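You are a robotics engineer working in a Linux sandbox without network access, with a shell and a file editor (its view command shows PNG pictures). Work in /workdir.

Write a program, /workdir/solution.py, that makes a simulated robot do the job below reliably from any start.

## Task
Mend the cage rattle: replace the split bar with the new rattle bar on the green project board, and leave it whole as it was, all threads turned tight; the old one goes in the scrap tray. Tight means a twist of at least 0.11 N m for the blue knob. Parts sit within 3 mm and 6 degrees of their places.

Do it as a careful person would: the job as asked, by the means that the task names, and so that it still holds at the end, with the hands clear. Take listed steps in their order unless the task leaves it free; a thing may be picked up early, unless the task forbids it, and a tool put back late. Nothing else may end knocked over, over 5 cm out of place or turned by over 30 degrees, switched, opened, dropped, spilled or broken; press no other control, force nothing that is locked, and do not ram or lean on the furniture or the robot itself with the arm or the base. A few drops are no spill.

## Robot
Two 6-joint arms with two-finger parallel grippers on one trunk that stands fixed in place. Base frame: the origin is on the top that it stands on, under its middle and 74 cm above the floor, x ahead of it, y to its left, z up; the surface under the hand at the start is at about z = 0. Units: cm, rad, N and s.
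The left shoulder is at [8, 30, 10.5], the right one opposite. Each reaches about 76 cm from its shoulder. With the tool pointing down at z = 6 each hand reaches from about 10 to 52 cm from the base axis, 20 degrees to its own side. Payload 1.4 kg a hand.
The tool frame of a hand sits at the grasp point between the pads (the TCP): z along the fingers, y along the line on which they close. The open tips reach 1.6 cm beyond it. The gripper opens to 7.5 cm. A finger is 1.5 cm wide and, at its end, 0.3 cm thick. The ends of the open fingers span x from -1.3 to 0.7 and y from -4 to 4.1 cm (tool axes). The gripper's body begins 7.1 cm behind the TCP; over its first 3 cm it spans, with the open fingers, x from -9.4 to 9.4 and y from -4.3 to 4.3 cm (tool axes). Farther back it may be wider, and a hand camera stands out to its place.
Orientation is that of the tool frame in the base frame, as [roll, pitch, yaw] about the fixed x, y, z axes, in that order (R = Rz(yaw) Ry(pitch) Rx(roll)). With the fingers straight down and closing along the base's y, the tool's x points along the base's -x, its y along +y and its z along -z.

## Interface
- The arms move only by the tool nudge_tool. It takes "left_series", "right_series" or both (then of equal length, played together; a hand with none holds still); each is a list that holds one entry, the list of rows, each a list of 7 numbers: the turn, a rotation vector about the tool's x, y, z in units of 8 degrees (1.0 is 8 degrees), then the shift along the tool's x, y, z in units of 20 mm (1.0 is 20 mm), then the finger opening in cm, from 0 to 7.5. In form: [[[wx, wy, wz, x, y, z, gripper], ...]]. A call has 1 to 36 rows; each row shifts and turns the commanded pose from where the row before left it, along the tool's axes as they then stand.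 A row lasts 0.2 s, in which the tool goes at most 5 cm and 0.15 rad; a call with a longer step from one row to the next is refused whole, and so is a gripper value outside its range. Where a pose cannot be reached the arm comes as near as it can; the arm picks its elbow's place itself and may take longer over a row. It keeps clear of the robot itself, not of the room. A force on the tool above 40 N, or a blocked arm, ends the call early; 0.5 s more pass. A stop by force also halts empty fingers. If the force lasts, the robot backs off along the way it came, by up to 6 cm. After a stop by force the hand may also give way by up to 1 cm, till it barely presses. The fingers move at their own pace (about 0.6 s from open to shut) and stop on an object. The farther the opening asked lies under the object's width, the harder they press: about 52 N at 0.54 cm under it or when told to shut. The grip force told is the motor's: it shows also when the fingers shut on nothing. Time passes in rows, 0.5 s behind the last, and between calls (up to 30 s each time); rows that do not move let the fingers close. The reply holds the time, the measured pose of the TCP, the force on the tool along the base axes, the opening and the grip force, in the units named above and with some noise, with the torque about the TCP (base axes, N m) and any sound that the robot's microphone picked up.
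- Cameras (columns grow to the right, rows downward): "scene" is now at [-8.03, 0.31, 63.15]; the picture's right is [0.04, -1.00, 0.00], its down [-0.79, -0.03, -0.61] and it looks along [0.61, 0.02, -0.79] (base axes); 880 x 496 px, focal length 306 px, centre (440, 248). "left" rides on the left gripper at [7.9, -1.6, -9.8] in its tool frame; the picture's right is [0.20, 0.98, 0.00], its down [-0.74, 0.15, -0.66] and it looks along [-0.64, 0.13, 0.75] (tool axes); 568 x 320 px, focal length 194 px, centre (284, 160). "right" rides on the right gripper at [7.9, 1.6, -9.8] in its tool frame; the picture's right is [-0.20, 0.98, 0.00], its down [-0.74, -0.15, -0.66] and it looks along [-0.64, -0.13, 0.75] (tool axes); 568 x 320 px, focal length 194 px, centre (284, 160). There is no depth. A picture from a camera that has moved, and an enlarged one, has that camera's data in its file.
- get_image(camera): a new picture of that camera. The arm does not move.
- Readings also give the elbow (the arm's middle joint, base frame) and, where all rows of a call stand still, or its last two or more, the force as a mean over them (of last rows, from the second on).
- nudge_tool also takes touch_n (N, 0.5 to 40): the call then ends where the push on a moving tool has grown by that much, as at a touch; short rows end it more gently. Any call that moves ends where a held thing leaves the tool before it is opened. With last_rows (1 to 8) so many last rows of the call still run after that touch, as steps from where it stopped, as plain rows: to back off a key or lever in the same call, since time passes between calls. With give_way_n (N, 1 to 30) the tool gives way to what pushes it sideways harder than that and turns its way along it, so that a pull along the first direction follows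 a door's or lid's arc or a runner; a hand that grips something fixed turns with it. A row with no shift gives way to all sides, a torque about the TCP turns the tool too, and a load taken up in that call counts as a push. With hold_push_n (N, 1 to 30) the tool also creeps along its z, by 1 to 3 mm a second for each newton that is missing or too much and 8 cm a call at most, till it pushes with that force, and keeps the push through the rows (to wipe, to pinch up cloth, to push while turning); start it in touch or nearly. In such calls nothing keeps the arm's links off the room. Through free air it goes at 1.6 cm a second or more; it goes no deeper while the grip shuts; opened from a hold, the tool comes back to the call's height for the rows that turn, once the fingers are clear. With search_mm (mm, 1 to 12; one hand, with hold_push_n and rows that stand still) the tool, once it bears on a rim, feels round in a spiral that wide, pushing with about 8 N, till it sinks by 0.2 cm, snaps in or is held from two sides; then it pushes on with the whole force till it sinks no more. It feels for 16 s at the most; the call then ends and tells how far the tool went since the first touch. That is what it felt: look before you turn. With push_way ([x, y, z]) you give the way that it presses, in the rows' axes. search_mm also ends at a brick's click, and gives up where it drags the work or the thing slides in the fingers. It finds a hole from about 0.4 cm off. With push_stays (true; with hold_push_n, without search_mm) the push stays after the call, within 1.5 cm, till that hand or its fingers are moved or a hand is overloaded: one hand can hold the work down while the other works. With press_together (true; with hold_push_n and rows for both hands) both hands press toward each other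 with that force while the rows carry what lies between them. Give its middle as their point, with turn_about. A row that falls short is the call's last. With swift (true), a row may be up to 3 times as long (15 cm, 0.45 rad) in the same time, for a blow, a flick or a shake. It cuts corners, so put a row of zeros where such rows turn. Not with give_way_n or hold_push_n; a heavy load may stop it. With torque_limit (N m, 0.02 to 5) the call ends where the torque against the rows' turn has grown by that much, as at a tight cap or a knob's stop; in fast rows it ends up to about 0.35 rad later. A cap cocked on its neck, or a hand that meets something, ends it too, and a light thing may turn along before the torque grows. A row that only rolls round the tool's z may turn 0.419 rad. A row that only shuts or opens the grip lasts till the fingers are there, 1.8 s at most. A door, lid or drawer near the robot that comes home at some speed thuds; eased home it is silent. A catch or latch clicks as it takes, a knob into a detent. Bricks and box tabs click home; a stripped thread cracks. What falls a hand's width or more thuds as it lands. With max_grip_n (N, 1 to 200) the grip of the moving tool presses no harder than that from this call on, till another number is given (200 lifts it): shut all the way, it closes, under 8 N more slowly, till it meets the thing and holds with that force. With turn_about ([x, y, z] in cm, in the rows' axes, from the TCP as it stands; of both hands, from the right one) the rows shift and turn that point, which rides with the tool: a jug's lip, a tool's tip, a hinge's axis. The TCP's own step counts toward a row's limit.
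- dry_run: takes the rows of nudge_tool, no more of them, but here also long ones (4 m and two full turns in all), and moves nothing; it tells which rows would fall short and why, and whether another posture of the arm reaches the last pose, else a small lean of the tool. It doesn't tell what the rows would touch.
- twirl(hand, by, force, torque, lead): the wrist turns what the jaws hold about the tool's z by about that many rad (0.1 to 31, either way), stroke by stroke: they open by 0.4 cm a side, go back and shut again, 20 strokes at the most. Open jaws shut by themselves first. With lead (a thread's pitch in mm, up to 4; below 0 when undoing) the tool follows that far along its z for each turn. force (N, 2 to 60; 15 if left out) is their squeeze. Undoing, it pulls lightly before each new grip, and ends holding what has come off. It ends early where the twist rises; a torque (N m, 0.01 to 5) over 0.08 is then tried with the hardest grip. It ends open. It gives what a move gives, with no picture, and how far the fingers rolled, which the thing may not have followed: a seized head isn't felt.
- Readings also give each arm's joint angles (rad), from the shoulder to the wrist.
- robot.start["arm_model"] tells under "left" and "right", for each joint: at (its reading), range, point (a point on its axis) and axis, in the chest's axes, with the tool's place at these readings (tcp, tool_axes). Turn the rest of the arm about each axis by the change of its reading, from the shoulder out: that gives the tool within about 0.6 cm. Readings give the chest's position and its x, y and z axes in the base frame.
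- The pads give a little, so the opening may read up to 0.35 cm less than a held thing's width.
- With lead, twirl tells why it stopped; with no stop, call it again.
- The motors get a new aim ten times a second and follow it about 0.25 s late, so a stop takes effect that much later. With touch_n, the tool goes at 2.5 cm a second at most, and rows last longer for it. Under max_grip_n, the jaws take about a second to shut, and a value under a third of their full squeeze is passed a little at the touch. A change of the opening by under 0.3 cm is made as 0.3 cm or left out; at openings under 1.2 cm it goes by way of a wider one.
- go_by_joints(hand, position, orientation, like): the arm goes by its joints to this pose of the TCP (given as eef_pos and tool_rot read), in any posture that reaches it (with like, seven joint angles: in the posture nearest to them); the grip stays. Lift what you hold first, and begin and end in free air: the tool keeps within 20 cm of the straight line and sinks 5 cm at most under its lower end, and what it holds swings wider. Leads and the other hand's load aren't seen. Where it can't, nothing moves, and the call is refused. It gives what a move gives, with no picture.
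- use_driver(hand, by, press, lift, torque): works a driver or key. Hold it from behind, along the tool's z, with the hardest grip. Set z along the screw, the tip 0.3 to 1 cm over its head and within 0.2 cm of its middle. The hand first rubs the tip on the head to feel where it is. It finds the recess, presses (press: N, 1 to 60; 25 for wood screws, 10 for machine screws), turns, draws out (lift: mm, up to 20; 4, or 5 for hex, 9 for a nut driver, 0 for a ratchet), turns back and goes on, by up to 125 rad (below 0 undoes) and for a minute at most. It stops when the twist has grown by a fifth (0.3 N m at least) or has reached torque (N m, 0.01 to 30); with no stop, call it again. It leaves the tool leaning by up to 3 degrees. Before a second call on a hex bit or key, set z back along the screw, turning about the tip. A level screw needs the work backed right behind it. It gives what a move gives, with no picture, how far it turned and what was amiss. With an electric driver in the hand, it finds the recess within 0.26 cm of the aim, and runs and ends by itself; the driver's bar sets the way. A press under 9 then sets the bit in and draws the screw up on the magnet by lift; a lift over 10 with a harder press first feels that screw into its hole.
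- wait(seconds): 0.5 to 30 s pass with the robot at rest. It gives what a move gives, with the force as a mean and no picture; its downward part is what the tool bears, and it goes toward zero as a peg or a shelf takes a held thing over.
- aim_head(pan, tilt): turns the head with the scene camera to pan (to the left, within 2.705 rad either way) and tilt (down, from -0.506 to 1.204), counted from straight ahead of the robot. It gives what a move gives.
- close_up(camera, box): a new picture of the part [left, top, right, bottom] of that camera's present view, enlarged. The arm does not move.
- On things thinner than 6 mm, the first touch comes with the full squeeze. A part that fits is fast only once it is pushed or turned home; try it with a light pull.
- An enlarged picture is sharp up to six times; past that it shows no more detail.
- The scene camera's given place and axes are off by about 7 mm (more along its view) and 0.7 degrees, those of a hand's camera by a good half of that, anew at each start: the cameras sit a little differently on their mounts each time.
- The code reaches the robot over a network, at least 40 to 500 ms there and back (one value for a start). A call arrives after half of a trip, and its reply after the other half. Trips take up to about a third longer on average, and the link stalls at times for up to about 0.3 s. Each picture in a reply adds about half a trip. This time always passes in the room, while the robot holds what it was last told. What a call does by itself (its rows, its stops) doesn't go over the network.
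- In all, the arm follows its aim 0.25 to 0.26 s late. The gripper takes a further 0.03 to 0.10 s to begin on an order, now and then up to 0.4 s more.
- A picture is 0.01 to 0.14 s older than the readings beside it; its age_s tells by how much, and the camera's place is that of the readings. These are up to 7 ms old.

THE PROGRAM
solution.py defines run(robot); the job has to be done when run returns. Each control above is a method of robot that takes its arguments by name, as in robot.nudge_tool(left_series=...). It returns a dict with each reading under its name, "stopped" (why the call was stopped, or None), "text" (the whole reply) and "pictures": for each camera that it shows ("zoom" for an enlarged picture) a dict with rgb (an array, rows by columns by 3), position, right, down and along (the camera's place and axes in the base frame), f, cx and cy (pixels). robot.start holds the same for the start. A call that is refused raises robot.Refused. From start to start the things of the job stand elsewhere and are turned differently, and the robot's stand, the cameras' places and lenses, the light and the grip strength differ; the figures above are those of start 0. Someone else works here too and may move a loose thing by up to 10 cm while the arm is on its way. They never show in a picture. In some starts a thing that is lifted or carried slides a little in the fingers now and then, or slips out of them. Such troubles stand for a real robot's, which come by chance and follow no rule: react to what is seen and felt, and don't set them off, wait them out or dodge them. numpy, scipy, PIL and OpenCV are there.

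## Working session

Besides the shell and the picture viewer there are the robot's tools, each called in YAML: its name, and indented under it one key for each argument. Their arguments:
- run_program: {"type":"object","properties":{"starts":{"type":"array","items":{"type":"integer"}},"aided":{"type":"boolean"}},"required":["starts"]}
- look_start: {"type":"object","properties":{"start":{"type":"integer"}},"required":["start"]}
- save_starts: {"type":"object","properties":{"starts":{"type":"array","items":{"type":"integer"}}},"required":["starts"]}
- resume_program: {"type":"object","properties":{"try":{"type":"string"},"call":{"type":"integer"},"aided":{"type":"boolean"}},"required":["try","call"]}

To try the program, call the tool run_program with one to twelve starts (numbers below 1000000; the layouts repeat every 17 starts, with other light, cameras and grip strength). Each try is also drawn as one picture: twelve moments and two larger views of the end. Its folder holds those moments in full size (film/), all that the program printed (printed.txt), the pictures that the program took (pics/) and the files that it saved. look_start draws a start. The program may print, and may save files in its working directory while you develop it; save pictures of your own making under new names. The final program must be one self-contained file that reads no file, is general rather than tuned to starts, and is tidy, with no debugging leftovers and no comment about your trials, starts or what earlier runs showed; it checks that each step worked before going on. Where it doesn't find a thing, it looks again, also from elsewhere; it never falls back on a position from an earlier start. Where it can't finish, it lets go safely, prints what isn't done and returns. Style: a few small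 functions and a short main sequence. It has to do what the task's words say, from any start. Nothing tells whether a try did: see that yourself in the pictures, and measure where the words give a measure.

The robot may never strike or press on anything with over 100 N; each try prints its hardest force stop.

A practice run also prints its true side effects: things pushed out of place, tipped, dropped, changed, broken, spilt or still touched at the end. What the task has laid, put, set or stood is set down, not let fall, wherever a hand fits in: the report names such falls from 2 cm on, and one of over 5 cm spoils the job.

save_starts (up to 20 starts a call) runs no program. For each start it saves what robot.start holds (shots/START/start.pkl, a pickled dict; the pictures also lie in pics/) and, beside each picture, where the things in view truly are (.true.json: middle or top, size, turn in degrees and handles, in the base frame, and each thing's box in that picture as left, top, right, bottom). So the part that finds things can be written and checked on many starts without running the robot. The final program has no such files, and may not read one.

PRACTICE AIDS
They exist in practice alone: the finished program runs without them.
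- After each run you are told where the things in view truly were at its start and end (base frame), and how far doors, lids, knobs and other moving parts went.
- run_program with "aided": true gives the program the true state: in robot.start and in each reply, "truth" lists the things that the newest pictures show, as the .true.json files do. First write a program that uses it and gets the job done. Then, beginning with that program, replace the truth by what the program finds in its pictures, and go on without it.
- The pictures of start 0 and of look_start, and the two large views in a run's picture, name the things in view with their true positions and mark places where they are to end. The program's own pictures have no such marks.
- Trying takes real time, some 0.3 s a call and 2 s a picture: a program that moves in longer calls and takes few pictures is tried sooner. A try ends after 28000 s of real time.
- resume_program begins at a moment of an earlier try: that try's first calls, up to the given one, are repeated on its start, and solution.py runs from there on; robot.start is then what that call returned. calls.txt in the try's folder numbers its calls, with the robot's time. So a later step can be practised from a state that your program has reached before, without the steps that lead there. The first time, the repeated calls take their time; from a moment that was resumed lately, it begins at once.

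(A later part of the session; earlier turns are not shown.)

run_program:
  starts: [306,307,308,309,310,311,312,313,314,315,316,317]

```text
start 306: the program ran to its end; ended at 1252 s after 620 calls; force stops 0; side effects: none; picture: runs/069_start306/film.png
truly, at the start (base frame, cm): rattle bar middle [26.3, 3.6, 4.8], turned 90.0 degrees; rattle bar middle [26.3, 0.4, 4.8], turned 90.0 degrees; rattle bar middle [28.5, 15.0, 4.4], turned 90.0 degrees; rattle top middle [28.5, 2.0, 8.7], turned 90.0 degrees; blue knob middle [28.5, 2.0, 11.1], turned 90.0 degrees; rattle scrap top [28.5, -12.5, 1.2], turned 90.0 degrees; scrap tray middle [28.5, -12.5, 1.9], turned 90.0 degrees; rattle foot middle [28.5, 2.0, 5.7], turned 90.0 degrees; green project board middle [28.5, 2.0, 1.2], turned 90.0 degrees; pink t-shirt middle [13.9, 50.7, 3.2], its own corners (two of the hem, then the upper outer ends) [[24.1, 53.4, 0.2], [15.2, 54.9, 0.1], [6.6, 57.9, 0.3], [17.7, 41.4, 0.1]], the middle of its top edge [4.3, 47.3, 0.9], 23% lying open
truly, at the end (base frame, cm): red rattle ring middle [29.1, 1.8, 3.0], turned 81.0 degrees; rattle bar middle [27.2, 3.7, 4.8], turned 83.0 degrees; rattle bar middle [26.8, 0.6, 4.8], turned 79.0 degrees; rattle bar middle [29.6, -0.8, 4.8], turned 81.0 degrees; rattle top middle [29.1, 1.8, 8.7], turned 81.0 degrees; blue knob middle [29.1, 1.9, 11.1], turned -16.0 degrees; split bar middle [28.3, -12.8, 1.7], turned 126.0 degrees; rattle scrap top [28.6, -12.5, 1.2], turned 90.0 degrees; scrap tray middle [28.6, -12.5, 1.9], turned 90.0 degrees; pink t-shirt middle [13.9, 50.7, 3.2], its own corners (two of the hem, then the upper outer ends) [[24.1, 53.4, 0.2], [15.2, 54.9, 0.1], [6.6, 57.9, 0.3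], [17.7, 41.4, 0.1]], the middle of its top edge [4.3, 47.3, 0.9], 23% lying open; rattle foot middle [29.1, 1.9, 5.7], turned 82.0 degrees; green project board middle [28.6, 2.0, 1.2], turned 90.0 degrees
While trying to screw the knob on tight: the left arm was stopped on its way (stopped in row 11 (left hand): the held thing left the tool; the commanded pose is now the measured one).
The knob has taken a twist of 0.19 N m.
The rattle is mended, its knob is tight and the split bar lies in the scrap tray.

start 307: the program ran to its end; ended at 1293 s after 667 calls; force stops 0; side effects: none; picture: runs/069_start307/film.png
truly, at the start (base frame, cm): rattle bar middle [31.3, -1.4, 4.8], turned 90.0 degrees; rattle bar middle [31.3, -4.6, 4.8], turned 90.0 degrees; rattle bar middle [33.5, 10.0, 4.4], turned 90.0 degrees; rattle top middle [33.5, -3.0, 8.7], turned 90.0 degrees; blue knob middle [33.5, -3.0, 11.1], turned 90.0 degrees; rattle scrap top [33.5, -17.5, 1.2], turned 90.0 degrees; scrap tray middle [33.5, -17.5, 1.9], turned 90.0 degrees; pink t-shirt middle [18.9, 45.7, 3.2], its own corners (two of the hem, then the upper outer ends) [[29.1, 48.4, 0.2], [20.2, 49.9, 0.1], [11.6, 52.9, 0.3], [22.7, 36.4, 0.1]], the middle of its top edge [9.3, 42.3, 0.9], 23% lying open; rattle foot middle [33.5, -3.0, 5.7], turned 90.0 degrees; green project board middle [33.5, -3.0, 1.2], turned 90.0 degrees
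truly, at the end (base frame, cm): red rattle ring middle [34.5, -3.3, 3.0], turned 89.0 degrees; rattle bar middle [35.3, -0.7, 4.8], turned 90.0 degrees; rattle bar middle [32.3, -1.6, 4.8], turned 87.0 degrees; rattle bar middle [32.3, -4.8, 4.8], turned 89.0 degrees; rattle bar middle [35.3, -5.8, 4.8], turned 89.0 degrees; rattle top middle [34.5, -3.2, 8.7], turned 89.0 degrees; blue knob middle [34.5, -3.2, 11.1], turned 145.0 degrees; split bar middle [33.5, -17.8, 1.7], turned 114.0 degrees; rattle scrap top [33.9, -17.6, 1.2], turned 90.0 degrees; scrap tray middle [33.9, -17.6, 1.9], turned 90.0 degrees; pink t-shirt middle [18.9, 45.7, 3.2], its own corners (two of the hem, then the upper outer ends) [[29.1, 48.4, 0.2], [20.2, 49.9, 0.1], [11.6, 52.9, 0.3], [22.7, 36.4, 0.1]], the middle of its top edge [9.3, 42.3, 0.9], 23% lying open; rattle foot middle [34.5, -3.2, 5.7], turned 90.0 degrees; green project board middle [33.9, -3.1, 1.2], turned 90.0 degrees
The knob has taken a twist of 0.21 N m.
The rattle is mended, its knob is tight and the split bar lies in the scrap tray.

start 308: the program ran to its end; ended at 1010 s after 632 calls; force stops 0; side effects: none; picture: runs/069_start308/film.png
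truly, at the start (base frame, cm): red rattle ring middle [38.5, 2.0, 3.0], turned 90.0 degrees; rattle bar middle [39.3, 4.6, 4.8], turned 90.0 degrees; rattle bar middle [36.3, 3.6, 4.8], turned 90.0 degrees; rattle bar middle [36.3, 0.4, 4.8], turned 90.0 degrees; rattle bar middle [38.5, 15.0, 4.4], turned 90.0 degrees; rattle top middle [38.5, 2.0, 8.7], turned 90.0 degrees; blue knob middle [38.5, 2.0, 11.1], turned 90.0 degrees; rattle scrap top [38.5, -12.5, 1.2], turned 90.0 degrees; scrap tray middle [38.5, -12.5, 1.9], turned 90.0 degrees; pink t-shirt middle [23.9, 50.7, 3.2], its own corners (two of the hem, then the upper outer ends) [[34.1, 53.4, 0.2], [25.2, 54.9, 0.1], [16.6, 57.9, 0.3], [27.7, 41.4, 0.1]], the middle of its top edge [14.3, 47.3, 0.9], 23% lying open; rattle foot middle [38.5, 2.0, 5.7], turned 90.0 degrees; green project board middle [38.5, 2.0, 1.2], turned 90.0 degrees
truly, at the end (base frame, cm): red rattle ring middle [39.2, 1.8, 3.0], turned 88.0 degrees; yellow rattle ring middle [39.2, 1.8, 4.5], turned 88.0 degrees; rattle bar middle [40.1, 4.4, 4.8], turned 91.0 degrees; rattle bar middle [37.1, 3.5, 4.8], turned 88.0 degrees; rattle bar middle [36.9, 0.3, 4.8], turned 95.0 degrees; rattle bar middle [39.9, -0.7, 4.8], turned 87.0 degrees; rattle top middle [39.2, 1.8, 8.7], turned 88.0 degrees; blue knob middle [39.2, 1.8, 11.1], turned -160.0 degrees; split bar middle [38.3, -12.8, 1.7], turned 120.0 degrees; rattle scrap top [38.8, -12.6, 1.2], turned 90.0 degrees; pink t-shirt middle [23.9, 50.7, 3.2], its own corners (two of the hem, then the upper outer ends) [[34.1, 53.4, 0.2], [25.2, 54.9, 0.1], [16.6, 57.9, 0.3], [27.7, 41.4, 0.1]], the middle of its top edge [14.3, 47.3, 0.9], 23% lying open; scrap tray middle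 [38.8, -12.6, 1.9], turned 90.0 degrees; rattle foot middle [39.2, 1.8, 5.7], turned 89.0 degrees; green project board middle [38.8, 1.9, 1.2], turned 90.0 degrees
The knob has taken a twist of 0.24 N m.
The rattle is mended, its knob is tight and the split bar lies in the scrap tray.

start 309: the program ran to its end; ended at 1144 s after 616 calls; force stops 0; side effects: none; picture: runs/069_start309/film.png
truly, at the start (base frame, cm): rattle bar middle [26.3, 3.6, 4.8], turned 90.0 degrees; rattle bar middle [26.3, 0.4, 4.8], turned 90.0 degrees; rattle bar middle [28.5, 15.0, 4.4], turned 90.0 degrees; rattle top middle [28.5, 2.0, 8.7], turned 90.0 degrees; blue knob middle [28.5, 2.0, 11.1], turned 90.0 degrees; rattle scrap top [28.5, -12.5, 1.2], turned 90.0 degrees; scrap tray middle [28.5, -12.5, 1.9], turned 90.0 degrees; rattle foot middle [28.5, 2.0, 5.7], turned 90.0 degrees; green project board middle [28.5, 2.0, 1.2], turned 90.0 degrees; pink t-shirt middle [13.9, 50.7, 3.2], its own corners (two of the hem, then the upper outer ends) [[24.1, 53.4, 0.2], [15.2, 54.9, 0.1], [6.6, 57.9, 0.3], [17.7, 41.4, 0.1]], the middle of its top edge [4.3, 47.3, 0.9], 23% lying open
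truly, at the end (base frame, cm): red rattle ring middle [28.6, 1.7, 3.0], turned 87.0 degrees; rattle bar middle [26.6, 3.4, 4.8], turned 94.0 degrees; rattle bar middle [26.3, 0.2, 4.8], turned 95.0 degrees; rattle bar middle [29.3, -0.9, 4.8], turned 88.0 degrees; rattle top middle [28.6, 1.7, 8.7], turned 87.0 degrees; blue knob middle [28.6, 1.7, 11.1], turned 166.0 degrees; split bar middle [28.4, -12.7, 1.7], turned 129.0 degrees; rattle scrap top [28.4, -12.6, 1.2], turned 90.0 degrees; scrap tray middle [28.4, -12.6, 1.9], turned 90.0 degrees; pink t-shirt middle [13.9, 50.7, 3.2], its own corners (two of the hem, then the upper outer ends) [[24.1, 53.4, 0.2], [15.2, 54.9, 0.1], [6.6, 57.9, 0.3], [17.7, 41.4, 0.1]], the middle of its top edge [4.3, 47.3, 0.9], 23% lying open; rattle foot middle [28.6, 1.7, 5.7], turned 87.0 degrees; green project board middle [28.5, 1.9, 1.2], turned 90.0 degrees
The knob has taken a twist of 0.20 N m.
The rattle is mended, its knob is tight and the split bar lies in the scrap tray.

start 310: the program ran to its end; ended at 1034 s after 606 calls; force stops 0; side effects: none; picture: runs/069_start310/film.png
truly, at the start (base frame, cm): red rattle ring middle [33.5, -3.0, 3.0], turned 90.0 degrees; rattle bar middle [31.3, -1.4, 4.8], turned 90.0 degrees; rattle bar middle [31.3, -4.6, 4.8], turned 90.0 degrees; rattle bar middle [33.5, 10.0, 4.4], turned 90.0 degrees; rattle top middle [33.5, -3.0, 8.7], turned 90.0 degrees; blue knob middle [33.5, -3.0, 11.1], turned 90.0 degrees; rattle scrap top [33.5, -17.5, 1.2], turned 90.0 degrees; scrap tray middle [33.5, -17.5, 1.9], turned 90.0 degrees; pink t-shirt middle [18.9, 45.7, 3.2], its own corners (two of the hem, then the upper outer ends) [[29.1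, 48.4, 0.2], [20.2, 49.9, 0.1], [11.6, 52.9, 0.3], [22.7, 36.4, 0.1]], the middle of its top edge [9.3, 42.3, 0.9], 23% lying open; rattle foot middle [33.5, -3.0, 5.7], turned 90.0 degrees; green project board middle [33.5, -3.0, 1.2], turned 90.0 degrees
truly, at the end (base frame, cm): red rattle ring middle [34.8, -3.8, 3.0], turned 82.0 degrees; rattle bar middle [36.0, -1.3, 4.8], turned 84.0 degrees; rattle bar middle [32.8, -1.9, 4.8], turned 83.0 degrees; rattle bar middle [32.4, -5.0, 4.8], turned 81.0 degrees; rattle bar middle [35.2, -6.4, 4.8], turned 82.0 degrees; rattle top middle [34.8, -3.8, 8.7], turned 81.0 degrees; blue knob middle [34.8, -3.7, 11.1], turned 141.0 degrees; split bar middle [34.1, -17.5, 1.7], turned 115.0 degrees; rattle scrap top [33.8, -17.7, 1.2], turned 90.0 degrees; scrap tray middle [33.8, -17.7, 1.9], turned 90.0 degrees; pink t-shirt middle [18.9, 45.7, 3.2], its own corners (two of the hem, then the upper outer ends) [[29.1, 48.4, 0.2], [20.2, 49.9, 0.1], [11.6, 52.9, 0.3], [22.7, 36.4, 0.1]], the middle of its top edge [9.3, 42.3, 0.9], 23% lying open; rattle foot middle [34.8, -3.7, 5.7], turned 82.0 degrees; green project board middle [34.0, -3.3, 1.2], turned 90.0 degrees
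The knob has taken a twist of 0.23 N m.
The rattle is mended, its knob is tight and the split bar lies in the scrap tray.

start 311: the program ran to its end; ended at 1502 s after 767 calls; force stops 0; side effects: none; picture: runs/069_start311/film.png
truly, at the start (base frame, cm): red rattle ring middle [38.5, 2.0, 3.0], turned 90.0 degrees; rattle bar middle [39.3, 4.6, 4.8], turned 90.0 degrees; rattle bar middle [36.3, 3.6, 4.8], turned 90.0 degrees; rattle bar middle [36.3, 0.4, 4.8], turned 90.0 degrees; rattle bar middle [38.5, 15.0, 4.4], turned 90.0 degrees; rattle top middle [38.5, 2.0, 8.7], turned 90.0 degrees; blue knob middle [38.5, 2.0, 11.1], turned 90.0 degrees; rattle scrap top [38.5, -12.5, 1.2], turned 90.0 degrees; scrap tray middle [38.5, -12.5, 1.9], turned 90.0 degrees; pink t-shirt middle [23.9, 50.7, 3.2], its own corners (two of the hem, then the upper outer ends) [[34.1, 53.4, 0.2], [25.2, 54.9, 0.1], [16.6, 57.9, 0.3], [27.7, 41.4, 0.1]], the middle of its top edge [14.3, 47.3, 0.9], 23% lying open; rattle foot middle [38.5, 2.0, 5.7], turned 90.0 degrees; green project board middle [38.5, 2.0, 1.2], turned 90.0 degrees
truly, at the end (base frame, cm): red rattle ring middle [39.2, 1.8, 3.0], turned 88.0 degrees; rattle bar middle [40.1, 4.3, 4.8], turned 87.0 degrees; rattle bar middle [37.1, 3.5, 4.8], turned 87.0 degrees; rattle bar middle [36.9, 0.4, 4.8], turned 84.0 degrees; rattle bar middle [39.9, -0.8, 4.8], turned 84.0 degrees; rattle top middle [39.1, 1.8, 8.7], turned 87.0 degrees; blue knob middle [39.2, 1.8, 11.1], turned 144.0 degrees; split bar middle [38.1, -12.8, 1.7], turned 119.0 degrees; rattle scrap top [38.7, -12.6, 1.2], turned 90.0 degrees; scrap tray middle [38.7, -12.6, 1.9], turned 90.0 degrees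; pink t-shirt middle [23.9, 50.7, 3.2], its own corners (two of the hem, then the upper outer ends) [[34.1, 53.4, 0.2], [25.2, 54.9, 0.1], [16.6, 57.9, 0.3], [27.7, 41.4, 0.1]], the middle of its top edge [14.3, 47.3, 0.9], 23% lying open; rattle foot middle [39.2, 1.8, 5.7], turned 88.0 degrees; green project board middle [38.7, 1.9, 1.2], turned 90.0 degrees; coloured pencil middle [-8.1, -51.1, 9.0], turned 20.0 degrees
While trying to take the knob off: the left arm was stopped on its way (stopped in row 16 (left hand): the held thing left the tool; the commanded pose is now the measured one).
While trying to stand the new bar in the free socket: the left arm was stopped on its way (stopped in row 8 (left hand): the held thing left the tool; the commanded pose is now the measured one).
While trying to put the top back: the left arm was stopped on its way (stopped in row 7 (left hand): the held thing left the tool; the commanded pose is now the measured one).
The knob has taken a twist of 0.24 N m.
The rattle is mended, its knob is tight and the split bar lies in the scrap tray.

start 312: the program ran to its end; ended at 1014 s after 598 calls; force stops 0; side effects: none; picture: runs/069_start312/film.png
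truly, at the start (base frame, cm): red rattle ring middle [33.5, -3.0, 3.0], turned 90.0 degrees; rattle bar middle [31.3, -1.4, 4.8], turned 90.0 degrees; rattle bar middle [31.3, -4.6, 4.8], turned 90.0 degrees; rattle bar middle [33.5, 10.0, 4.4], turned 90.0 degrees; rattle top middle [33.5, -3.0, 8.7], turned 90.0 degrees; blue knob middle [33.5, -3.0, 11.1], turned 90.0 degrees; rattle scrap top [33.5, -17.5, 1.2], turned 90.0 degrees; scrap tray middle [33.5, -17.5, 1.9], turned 90.0 degrees; pink t-shirt middle [18.9, 45.7, 3.2], its own corners (two of the hem, then the upper outer ends) [[29.1, 48.4, 0.2], [20.2, 49.9, 0.1], [11.6, 52.9, 0.3], [22.7, 36.4, 0.1]], the middle of its top edge [9.3, 42.3, 0.9], 23% lying open; rattle foot middle [33.5, -3.0, 5.7], turned 90.0 degrees; green project board middle [33.5, -3.0, 1.2], turned 90.0 degrees
truly, at the end (base frame, cm): red rattle ring middle [34.5, -3.2, 3.0], turned 89.0 degrees; rattle bar middle [35.4, -0.7, 4.8], turned 89.0 degrees; rattle bar middle [32.4, -1.7, 4.8], turned 89.0 degrees; rattle bar middle [32.3, -4.8, 4.8], turned 89.0 degrees; rattle bar middle [35.3, -5.9, 4.8], turned 89.0 degrees; rattle top middle [34.5, -3.3, 8.7], turned 89.0 degrees; blue knob middle [34.5, -3.3, 11.1], turned 133.0 degrees; split bar middle [33.3, -17.4, 1.7], turned 116.0 degrees; rattle scrap top [33.8, -17.3, 1.2], turned 90.0 degrees; scrap tray middle [33.8, -17.3, 1.9], turned 90.0 degrees; pink t-shirt middle [18.9, 45.7, 3.2], its own corners (two of the hem, then the upper outer ends) [[29.1, 48.4, 0.2], [20.2, 49.9, 0.1], [11.6, 52.9, 0.3], [22.7, 36.4, 0.1]], the middle of its top edge [9.3, 42.3, 0.9], 23% lying open; rattle foot middle [34.5, -3.3, 5.7], turned 89.0 degrees; green project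 board middle [34.0, -2.8, 1.2], turned 90.0 degrees
While trying to take the knob off: the left arm was stopped on its way (stopped in row 9 (left hand): the held thing left the tool; the commanded pose is now the measured one).
The knob has taken a twist of 0.21 N m.
The rattle is mended, its knob is tight and the split bar lies in the scrap tray.

start 313: the program ran to its end; ended at 955 s after 585 calls; force stops 0; side effects: none; picture: runs/069_start313/film.png
truly, at the start (base frame, cm): red rattle ring middle [38.5, 2.0, 3.0], turned 90.0 degrees; rattle bar middle [39.3, 4.6, 4.8], turned 90.0 degrees; rattle bar middle [36.3, 3.6, 4.8], turned 90.0 degrees; rattle bar middle [36.3, 0.4, 4.8], turned 90.0 degrees; rattle bar middle [38.5, 15.0, 4.4], turned 90.0 degrees; rattle top middle [38.5, 2.0, 8.7], turned 90.0 degrees; blue knob middle [38.5, 2.0, 11.1], turned 90.0 degrees; rattle scrap top [38.5, -12.5, 1.2], turned 90.0 degrees; scrap tray middle [38.5, -12.5, 1.9], turned 90.0 degrees; pink t-shirt middle [23.9, 50.7, 3.2], its own corners (two of the hem, then the upper outer ends) [[34.1, 53.4, 0.2], [25.2, 54.9, 0.1], [16.6, 57.9, 0.3], [27.7, 41.4, 0.1]], the middle of its top edge [14.3, 47.3, 0.9], 23% lying open; rattle foot middle [38.5, 2.0, 5.7], turned 90.0 degrees; green project board middle [38.5, 2.0, 1.2], turned 90.0 degrees
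truly, at the end (base frame, cm): red rattle ring middle [39.5, 1.5, 3.0], turned 85.0 degrees; yellow rattle ring middle [39.5, 1.5, 4.5], turned 85.0 degrees; rattle bar middle [40.5, 3.9, 4.8], turned 85.0 degrees; rattle bar middle [37.4, 3.2, 4.8], turned 84.0 degrees; rattle bar middle [37.2, 0.1, 4.8], turned 84.0 degrees; rattle bar middle [40.1, -1.2, 4.8], turned 84.0 degrees; rattle top middle [39.5, 1.4, 8.7], turned 85.0 degrees; blue knob middle [39.4, 1.5, 11.1], turned 151.0 degrees; split bar middle [38.5, -13.0, 1.7], turned 119.0 degrees; rattle scrap top [38.9, -12.8, 1.2], turned 90.0 degrees; scrap tray middle [38.9, -12.8, 1.9], turned 90.0 degrees; pink t-shirt middle [23.9, 50.7, 3.2], its own corners (two of the hem, then the upper outer ends) [[34.1, 53.4, 0.2], [25.2, 54.9, 0.1], [16.6, 57.9, 0.3], [27.7, 41.4, 0.1]], the middle of its top edge [14.3, 47.3, 0.9], 23% lying open; rattle foot middle [39.4, 1.5, 5.7], turned 86.0 degrees; green project board middle [38.9, 1.7, 1.2], turned 90.0 degrees
The knob has taken a twist of 0.22 N m.
The rattle is mended, its knob is tight and the split bar lies in the scrap tray.

start 314: the program ran to its end; ended at 1114 s after 653 calls; force stops 0; side effects: none; picture: runs/069_start314/film.png
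truly, at the start (base frame, cm): rattle bar middle [31.3, -1.4, 4.8], turned 90.0 degrees; rattle bar middle [31.3, -4.6, 4.8], turned 90.0 degrees; rattle bar middle [33.5, 10.0, 4.4], turned 90.0 degrees; rattle top middle [33.5, -3.0, 8.7], turned 90.0 degrees; blue knob middle [33.5, -3.0, 11.1], turned 90.0 degrees; rattle scrap top [33.5, -17.5, 1.2], turned 90.0 degrees; scrap tray middle [33.5, -17.5, 1.9], turned 90.0 degrees; pink t-shirt middle [18.9, 45.7, 3.2], its own corners (two of the hem, then the upper outer ends) [[29.1, 48.4, 0.2], [20.2, 49.9, 0.1], [11.6, 52.9, 0.3], [22.7, 36.4, 0.1]], the middle of its top edge [9.3, 42.3, 0.9], 23% lying open; rattle foot middle [33.5, -3.0, 5.7], turned 90.0 degrees; green project board middle [33.5, -3.0, 1.2], turned 90.0 degrees
truly, at the end (base frame, cm): red rattle ring middle [34.0, -3.1, 3.0], turned 88.0 degrees; rattle bar middle [34.9, -0.6, 4.8], turned 89.0 degrees; rattle bar middle [31.8, -1.5, 4.8], turned 89.0 degrees; rattle bar middle [31.8, -4.6, 4.8], turned 88.0 degrees; rattle bar middle [34.7, -5.7, 4.8], turned 88.0 degrees; rattle top middle [34.0, -3.1, 8.7], turned 88.0 degrees; blue knob middle [34.0, -3.1, 11.1], turned 92.0 degrees; split bar middle [33.9, -17.5, 1.7], turned 112.0 degrees; rattle scrap top [33.7, -17.5, 1.2], turned 90.0 degrees; scrap tray middle [33.7, -17.5, 1.9], turned 90.0 degrees; pink t-shirt middle [18.9, 45.7, 3.2], its own corners (two of the hem, then the upper outer ends) [[29.1, 48.4, 0.2], [20.2, 49.9, 0.1], [11.6, 52.9, 0.3], [22.7, 36.4, 0.1]], the middle of its top edge [9.3, 42.3, 0.9], 23% lying open; rattle foot middle [34.0, -3.1, 5.7], turned 88.0 degrees; green project board middle [33.7, -3.0, 1.2], turned 90.0 degrees
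The knob has taken a twist of 0.22 N m.
The rattle is mended, its knob is tight and the split bar lies in the scrap tray.

start 315: the program ran to its end; ended at 1114 s after 643 calls; force stops 0; side effects: none; picture: runs/069_start315/film.png
truly, at the start (base frame, cm): red rattle ring middle [38.5, 2.0, 3.0], turned 90.0 degrees; rattle bar middle [39.3, 4.6, 4.8], turned 90.0 degrees; rattle bar middle [36.3, 3.6, 4.8], turned 90.0 degrees; rattle bar middle [36.3, 0.4, 4.8], turned 90.0 degrees; rattle bar middle [38.5, 15.0, 4.4], turned 90.0 degrees; rattle top middle [38.5, 2.0, 8.7], turned 90.0 degrees; blue knob middle [38.5, 2.0, 11.1], turned 90.0 degrees; split bar middle [41.2, 2.0, 4.8], turned 90.0 degrees; rattle scrap top [38.5, -12.5, 1.2], turned 90.0 degrees; scrap tray middle [38.5, -12.5, 1.9], turned 90.0 degrees; pink t-shirt middle [23.9, 50.7, 3.2], its own corners (two of the hem, then the upper outer ends) [[34.1, 53.4, 0.2], [25.2, 54.9, 0.1], [16.6, 57.9, 0.3], [27.7, 41.4, 0.1]], the middle of its top edge [14.3, 47.3, 0.9], 23% lying open; rattle foot middle [38.5, 2.0, 5.7], turned 90.0 degrees; green project board middle [38.5, 2.0, 1.2], turned 90.0 degrees
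truly, at the end (base frame, cm): red rattle ring middle [38.7, 1.7, 3.0], turned 86.0 degrees; rattle bar middle [39.8, 4.2, 4.8], turned 89.0 degrees; rattle bar middle [36.7, 3.5, 4.8], turned 87.0 degrees; rattle bar middle [36.5, 0.3, 4.8], turned 89.0 degrees; rattle bar middle [39.4, -0.9, 4.8], turned 85.0 degrees; rattle top middle [38.7, 1.7, 8.7], turned 86.0 degrees; blue knob middle [38.7, 1.7, 11.1], turned 74.0 degrees; split bar middle [37.9, -12.8, 1.7], turned 120.0 degrees; rattle scrap top [38.4, -12.6, 1.2], turned 90.0 degrees; pink t-shirt middle [23.9, 50.7, 3.2], its own corners (two of the hem, then the upper outer ends) [[34.1, 53.4, 0.2], [25.2, 54.9, 0.1], [16.6, 57.9, 0.3], [27.7, 41.4, 0.1]], the middle of its top edge [14.3, 47.3, 0.9], 23% lying open; scrap tray middle [38.4, -12.6, 1.9], turned 90.0 degrees; rattle foot middle [38.7, 1.7, 5.7], turned 86.0 degrees; green project board middle [38.4, 1.9, 1.2], turned 90.0 degrees; coloured pencil middle [-8.1, -51.1, 9.0], turned 20.0 degrees
The knob has taken a twist of 0.22 N m.
The rattle is mended, its knob is tight and the split bar lies in the scrap tray.

start 316: the program ran to its end; ended at 1229 s after 699 calls; force stops 0; side effects: none; picture: runs/069_start316/film.png
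truly, at the start (base frame, cm): rattle bar middle [31.3, -1.4, 4.8], turned 90.0 degrees; rattle bar middle [31.3, -4.6, 4.8], turned 90.0 degrees; rattle bar middle [33.5, 10.0, 4.4], turned 90.0 degrees; rattle top middle [33.5, -3.0, 8.7], turned 90.0 degrees; blue knob middle [33.5, -3.0, 11.1], turned 90.0 degrees; rattle scrap top [33.5, -17.5, 1.2], turned 90.0 degrees; scrap tray middle [33.5, -17.5, 1.9], turned 90.0 degrees; pink t-shirt middle [18.9, 45.7, 3.2], its own corners (two of the hem, then the upper outer ends) [[29.1, 48.4, 0.2], [20.2, 49.9, 0.1], [11.6, 52.9, 0.3], [22.7, 36.4, 0.1]], the middle of its top edge [9.3, 42.3, 0.9], 23% lying open; rattle foot middle [33.5, -3.0, 5.7], turned 90.0 degrees; green project board middle [33.5, -3.0, 1.2], turned 90.0 degrees
truly, at the end (base frame, cm): red rattle ring middle [34.6, -3.2, 3.0], turned 90.0 degrees; rattle bar middle [35.5, -0.8, 4.8], turned 85.0 degrees; rattle bar middle [32.5, -1.7, 4.8], turned 84.0 degrees; rattle bar middle [32.4, -4.8, 4.8], turned 87.0 degrees; rattle bar middle [35.4, -5.9, 4.8], turned 88.0 degrees; rattle top middle [34.6, -3.3, 8.7], turned 89.0 degrees; blue knob middle [34.6, -3.3, 11.1], turned 126.0 degrees; split bar middle [33.3, -17.7, 1.7], turned 114.0 degrees; rattle scrap top [34.0, -17.6, 1.2], turned 90.0 degrees; scrap tray middle [34.0, -17.6, 1.9], turned 90.0 degrees; pink t-shirt middle [18.9, 45.7, 3.2], its own corners (two of the hem, then the upper outer ends) [[29.1, 48.4, 0.2], [20.2, 49.9, 0.1], [11.6, 52.9, 0.3], [22.7, 36.4, 0.1]], the middle of its top edge [9.3, 42.3, 0.9], 23% lying open; rattle foot middle [34.6, -3.3, 5.7], turned 89.0 degrees; green project board middle [34.0, -3.1, 1.2], turned 90.0 degrees
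The knob has taken a twist of 0.21 N m.
The rattle is mended, its knob is tight and the split bar lies in the scrap tray.

start 317: the program ran to its end; ended at 1006 s after 626 calls; force stops 0; side effects: none; picture: runs/069_start317/film.png
truly, at the start (base frame, cm): red rattle ring middle [38.5, 2.0, 3.0], turned 90.0 degrees; rattle bar middle [39.3, 4.6, 4.8], turned 90.0 degrees; rattle bar middle [36.3, 3.6, 4.8], turned 90.0 degrees; rattle bar middle [36.3, 0.4, 4.8], turned 90.0 degrees; rattle bar middle [38.5, 15.0, 4.4], turned 90.0 degrees; rattle top middle [38.5, 2.0, 8.7], turned 90.0 degrees; blue knob middle [38.5, 2.0, 11.1], turned 90.0 degrees; rattle scrap top [38.5, -12.5, 1.2], turned 90.0 degrees; scrap tray middle [38.5, -12.5, 1.9], turned 90.0 degrees; pink t-shirt middle [23.9, 50.7, 3.2], its own corners (two of the hem, then the upper outer ends) [[34.1, 53.4, 0.2], [25.2, 54.9, 0.1], [16.6, 57.9, 0.3], [27.7, 41.4, 0.1]], the middle of its top edge [14.3, 47.3, 0.9], 23% lying open; rattle foot middle [38.5, 2.0, 5.7], turned 90.0 degrees; green project board middle [38.5, 2.0, 1.2], turned 90.0 degrees
truly, at the end (base frame, cm): red rattle ring middle [39.5, 1.4, 3.0], turned 79.0 degrees; yellow rattle ring middle [39.5, 1.4, 4.5], turned 79.0 degrees; rattle bar middle [40.9, 3.7, 4.8], turned 79.0 degrees; rattle bar middle [37.7, 3.4, 4.8], turned 79.0 degrees; rattle bar middle [37.1, 0.3, 4.8], turned 79.0 degrees; rattle bar middle [39.9, -1.3, 4.8], turned 79.0 degrees; rattle top middle [39.6, 1.4, 8.7], turned 78.0 degrees; blue knob middle [39.6, 1.4, 11.1], turned 91.0 degrees; split bar middle [39.1, -12.6, 1.7], turned 118.0 degrees; rattle scrap top [38.8, -12.7, 1.2], turned 90.0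 degrees; pink t-shirt middle [23.9, 50.7, 3.2], its own corners (two of the hem, then the upper outer ends) [[34.1, 53.4, 0.2], [25.2, 54.9, 0.1], [16.6, 57.9, 0.3], [27.7, 41.4, 0.1]], the middle of its top edge [14.3, 47.3, 0.9], 23% lying open; scrap tray middle [38.8, -12.7, 1.9], turned 90.0 degrees; green project board middle [38.8, 1.8, 1.2], turned 90.0 degrees; rattle foot middle [39.6, 1.4, 5.7], turned 79.0 degrees; coloured pencil middle [-8.1, -51.1, 9.0], turned 20.0 degrees
The knob has taken a twist of 0.19 N m.
The rattle is mended, its knob is tight and the split bar lies in the scrap tray.
```

View /workdir/runs/069_start311/film.png

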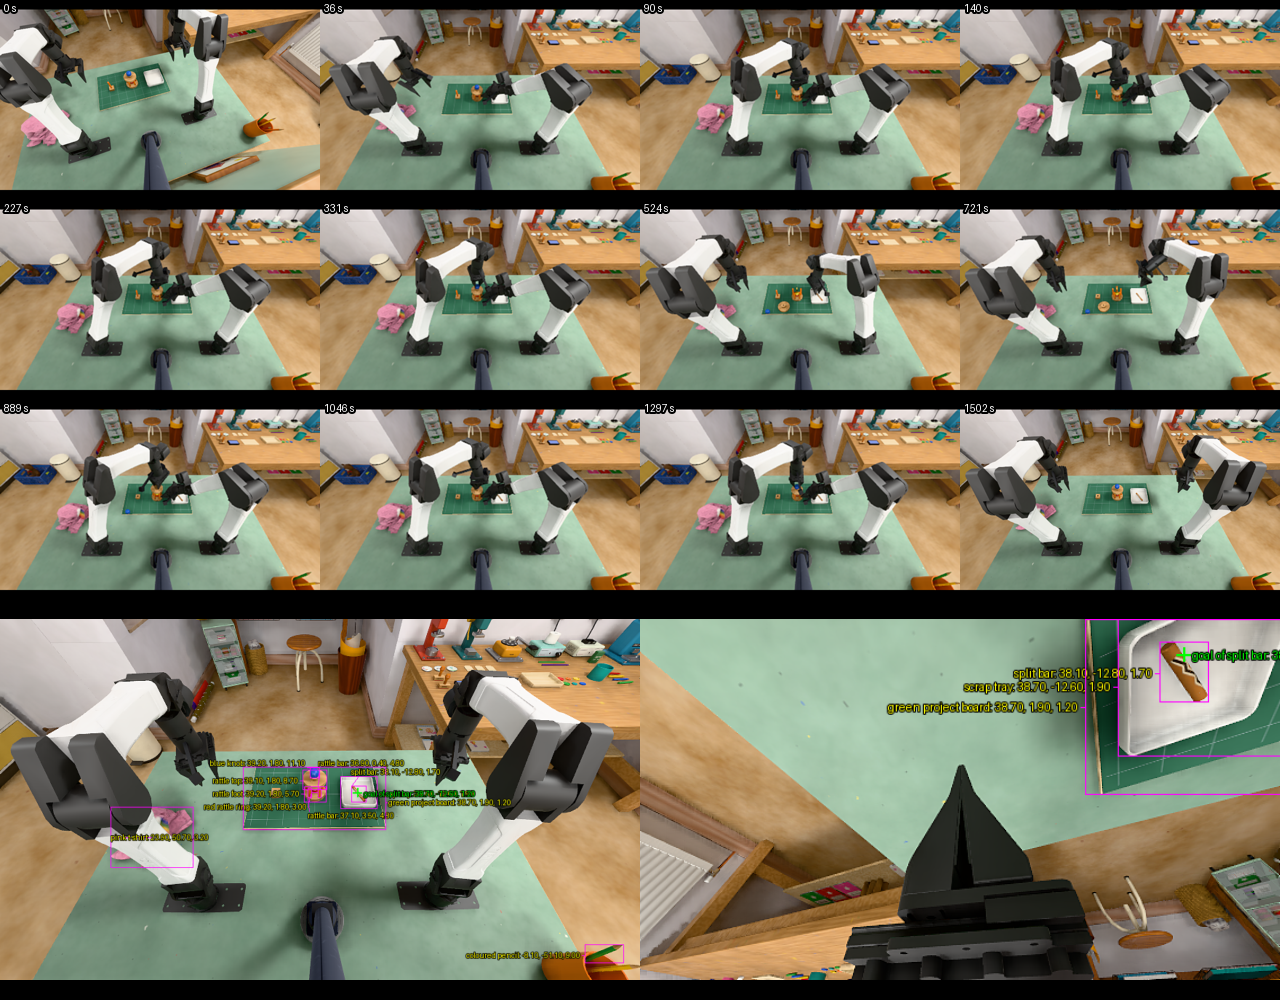

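```bash
cd /workdir; ls runs/069_start311 runs/069_start311/film; for s in 306 311 312; do echo $s; grep -n -i "left the tool\|thud\|crack\|sound" runs/069_start$s/calls.txt | cut -c1-260 | head; done; sed -n 1,5p runs/069_start311/calls.txt | cut -c1-300; cat dev/mont.py
```

```text
runs/069_start311:
calls.txt
film
film.png
pics
printed.txt
solution.py

runs/069_start311/film:
00_0s.png
01_36s.png
02_90s.png
03_140s.png
04_227s.png
05_331s.png
06_524s.png
07_721s.png
08_889s.png
09_1046s.png
10_1297s.png
11_1502s.png
306
311
312
1 2.1 s nudge_tool
2 2.5 s get_image
3 3.0 s close_up
4 5.3 s nudge_tool
5 5.8 s get_image
import sys,cv2,numpy as np
out=sys.argv[1];cols=int(sys.argv[2]);w=int(sys.argv[3])
ims=[]
for f in sys.argv[4:]:
    im=cv2.imread(f);im=cv2.resize(im,(w,int(w*320/568)),interpolation=cv2.INTER_AREA)
    cv2.putText(im,f.split('/')[-1][:-4],(3,14),0,0.45,(0,255,255),1);ims.append(im)
while len(ims)%cols: ims.append(np.zeros_like(ims[0]))
cv2.imwrite(out,np.vstack([np.hstack(ims[i:i+cols]) for i in range(0,len(ims),cols)]))
```

```bash
cd /workdir; python3 - <<'E'
import glob,cv2,numpy as np,os
ims=[]
for s in range(306,318):
    fs=sorted(glob.glob(f'runs/069_start{s}/pics/*.png')+glob.glob(f'runs/069_start{s}/pics/*.jpg'),key=lambda f:int(os.path.basename(f).split('_')[0]))
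    im=cv2.imread(fs[-1]); print(s,len(fs),fs[-1].split('/')[-1],im.shape)
    h,w=im.shape[:2]
    im=cv2.resize(im[:, int(w*.25):int(w*1.0)],(400,300),interpolation=cv2.INTER_AREA)
    cv2.putText(im,str(s),(3,16),0,0.6,(0,255,255),2); ims.append(im)
cv2.imwrite('dev/ends_069.png',np.vstack([np.hstack(ims[i:i+4]) for i in range(0,12,4)]))
E
```

```text
306 183 675_zoom.png (496, 880, 3)
307 180 727_zoom.png (496, 880, 3)
308 168 687_zoom.png (496, 880, 3)
309 166 674_zoom.png (496, 880, 3)
310 166 661_zoom.png (496, 880, 3)
311 231 827_zoom.png (496, 880, 3)
312 175 651_zoom.png (496, 880, 3)
313 164 637_zoom.png (496, 880, 3)
314 170 710_zoom.png (496, 880, 3)
315 176 700_zoom.png (496, 880, 3)
316 187 757_zoom.png (496, 880, 3)
317 172 681_zoom.png (496, 880, 3)
```

View /workdir/dev/ends_069.png

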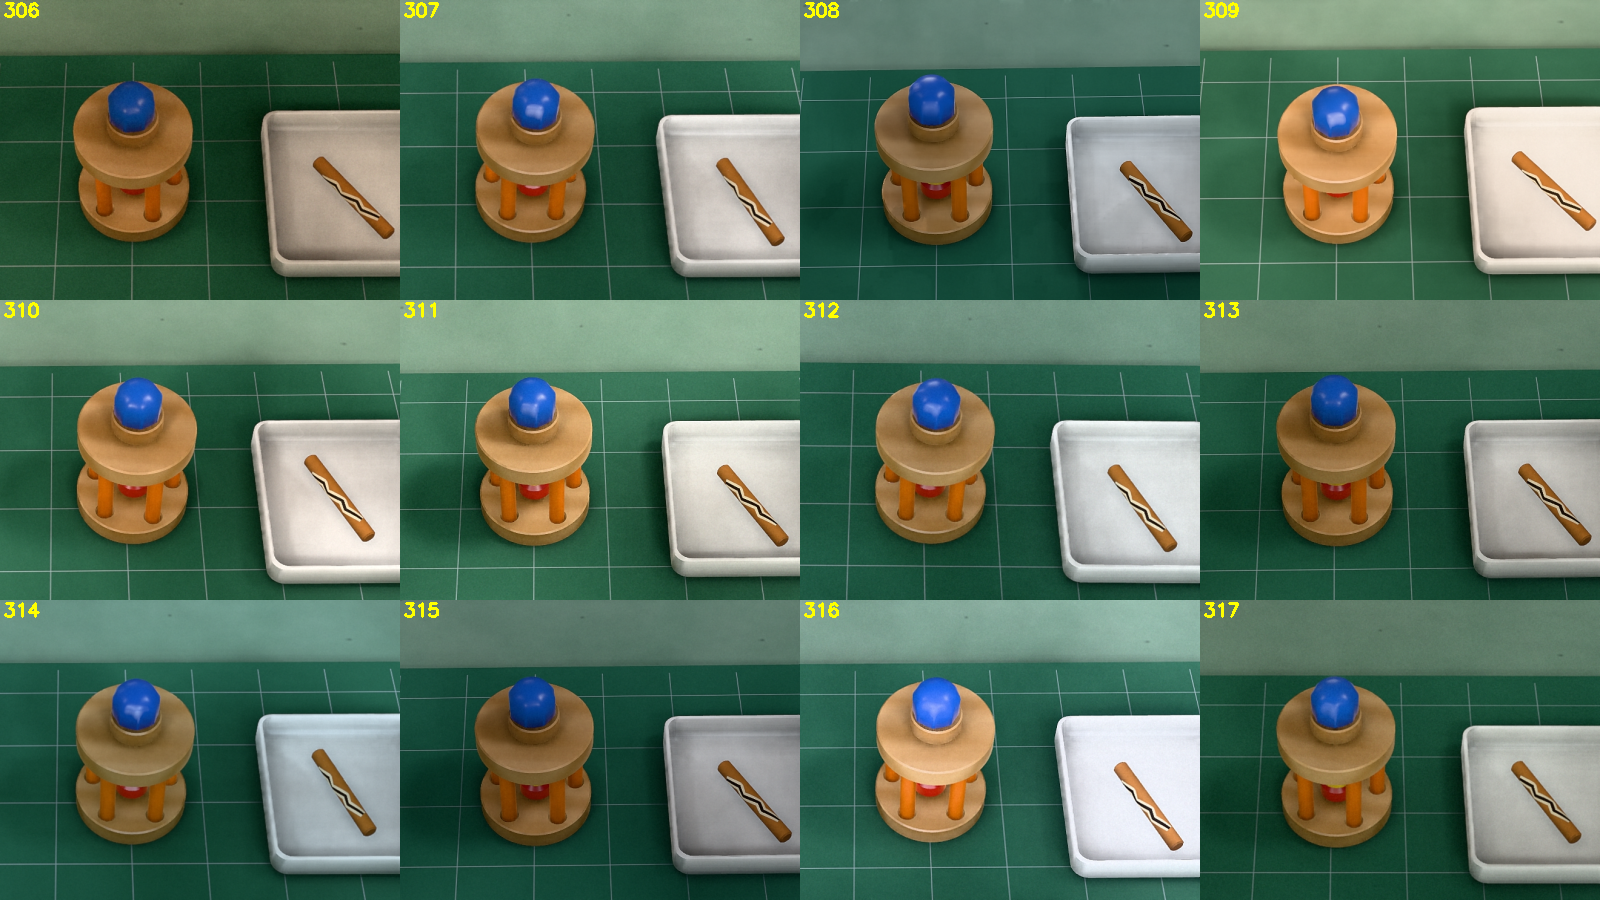

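```bash
cd /workdir; ls runs/069_start311/pics | tail -24 | tr '\n' ' '; python3 - <<'E'
import glob,cv2,numpy as np,os,json
ims=[]
for s in range(306,318):
    fs=sorted(glob.glob(f'runs/069_start{s}/pics/*_right.png'),key=lambda f:int(os.path.basename(f).split('_')[0]))
    im=cv2.imread(fs[-1])
    im=cv2.resize(im,(500,282),interpolation=cv2.INTER_AREA)
    cv2.putText(im,str(s),(3,16),0,0.6,(0,255,255),2); ims.append(im)
cv2.imwrite('dev/ends_069r.png',np.vstack([np.hstack(ims[i:i+3]) for i in range(0,12,3)]))
E
```

```text
763_right.json 763_right.png 778_left.json 778_left.png 779_right.json 779_right.png 794_left.json 794_left.png 795_right.json 795_right.png 806_left.json 806_left.png 807_right.json 807_right.png 819_left.json 819_left.png 820_right.json 820_right.png 821_left.json 821_left.png 822_right.json 822_right.png 827_zoom.json 827_zoom.png 
```

View /workdir/dev/ends_069r.png

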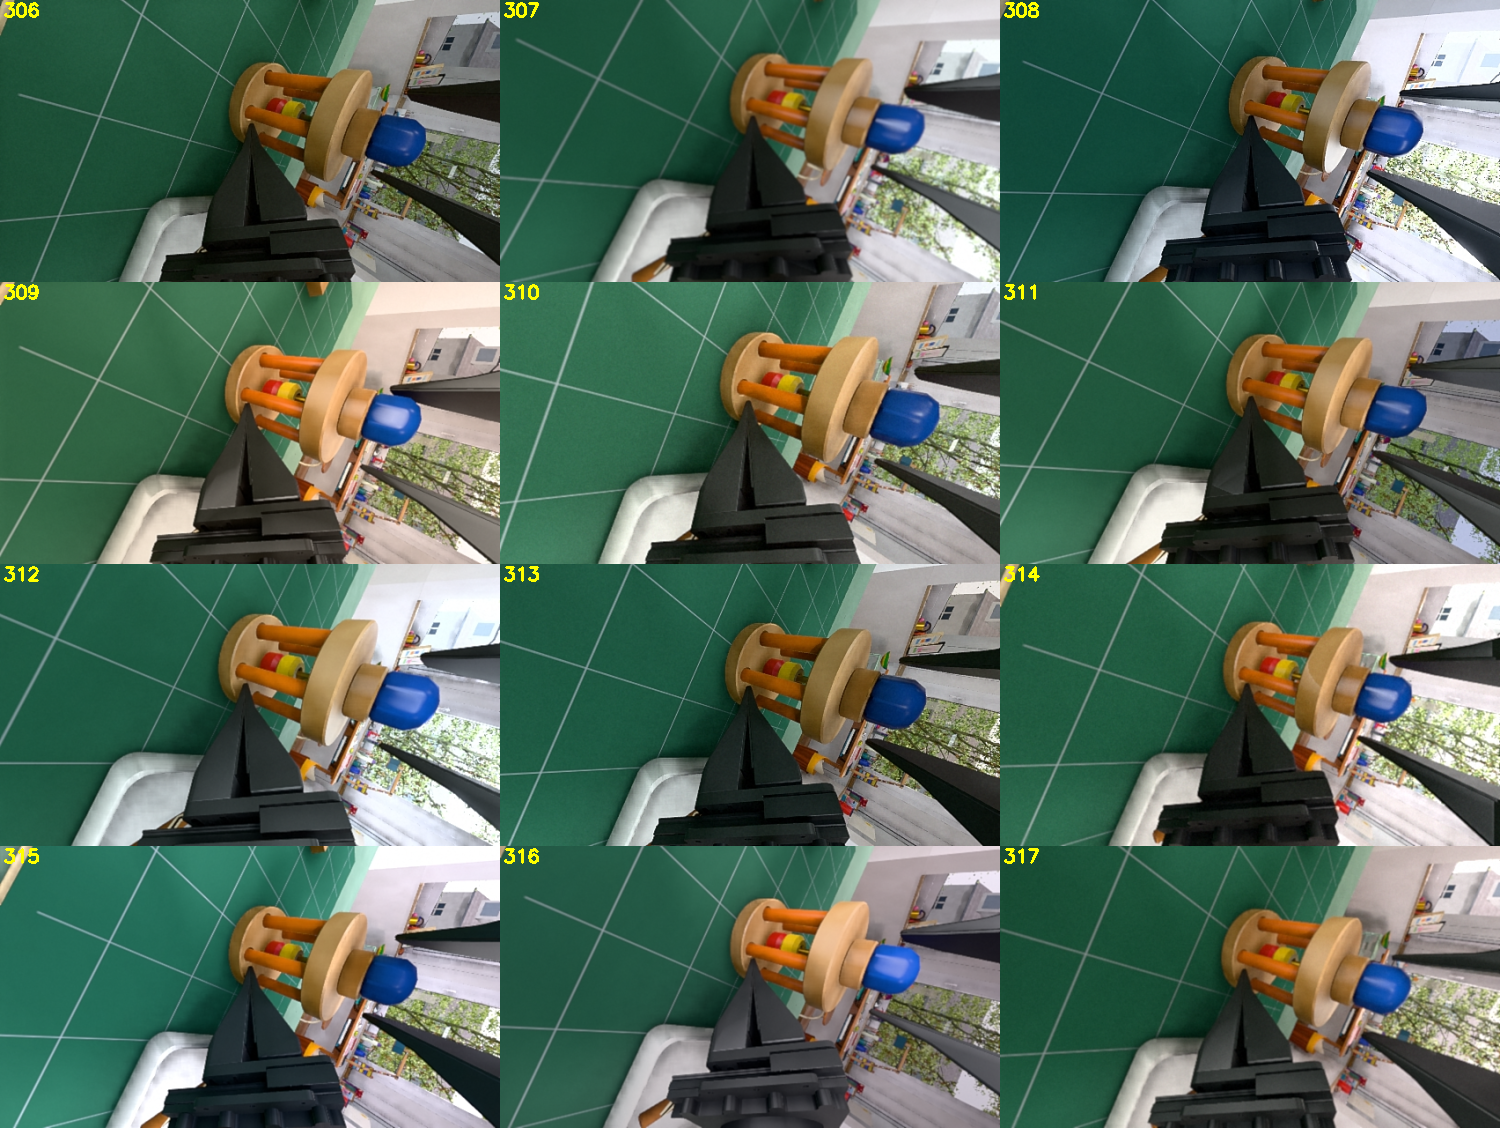

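```bash
cd /workdir; python3 - <<'E'
import glob,cv2,numpy as np,os,json
ims=[]
for s in range(306,318):
    fs=sorted(glob.glob(f'runs/069_start{s}/pics/*.png'),key=lambda f:int(os.path.basename(f).split('_')[0]))
    # last enlarged picture from the watching right hand, then the first plain right picture after it
    idx=[i for i,f in enumerate(fs) if f.endswith('zoom.png') and i and fs[i-1].endswith('_right.png') and cv2.imread(f).shape[1]<700]
    runs=[i for i in idx if fs[i-2].endswith('_left.png') and int(os.path.basename(fs[i-1]).split('_')[0])-int(os.path.basename(fs[i-2]).split('_')[0])==1]
    i=runs[-1]
    f=next(f for f in fs[i+1:] if f.endswith('_right.png'))
    im=cv2.resize(cv2.imread(f)[0:230,130:440],(400,297),interpolation=cv2.INTER_CUBIC)
    cv2.putText(im,f'{s} {os.path.basename(f)[:-4]}',(3,16),0,0.6,(0,255,255),2); ims.append(im)
cv2.imwrite('dev/bars_069.png',np.vstack([np.hstack(ims[i:i+4]) for i in range(0,12,4)]))
E
```

```text
(no output)
```

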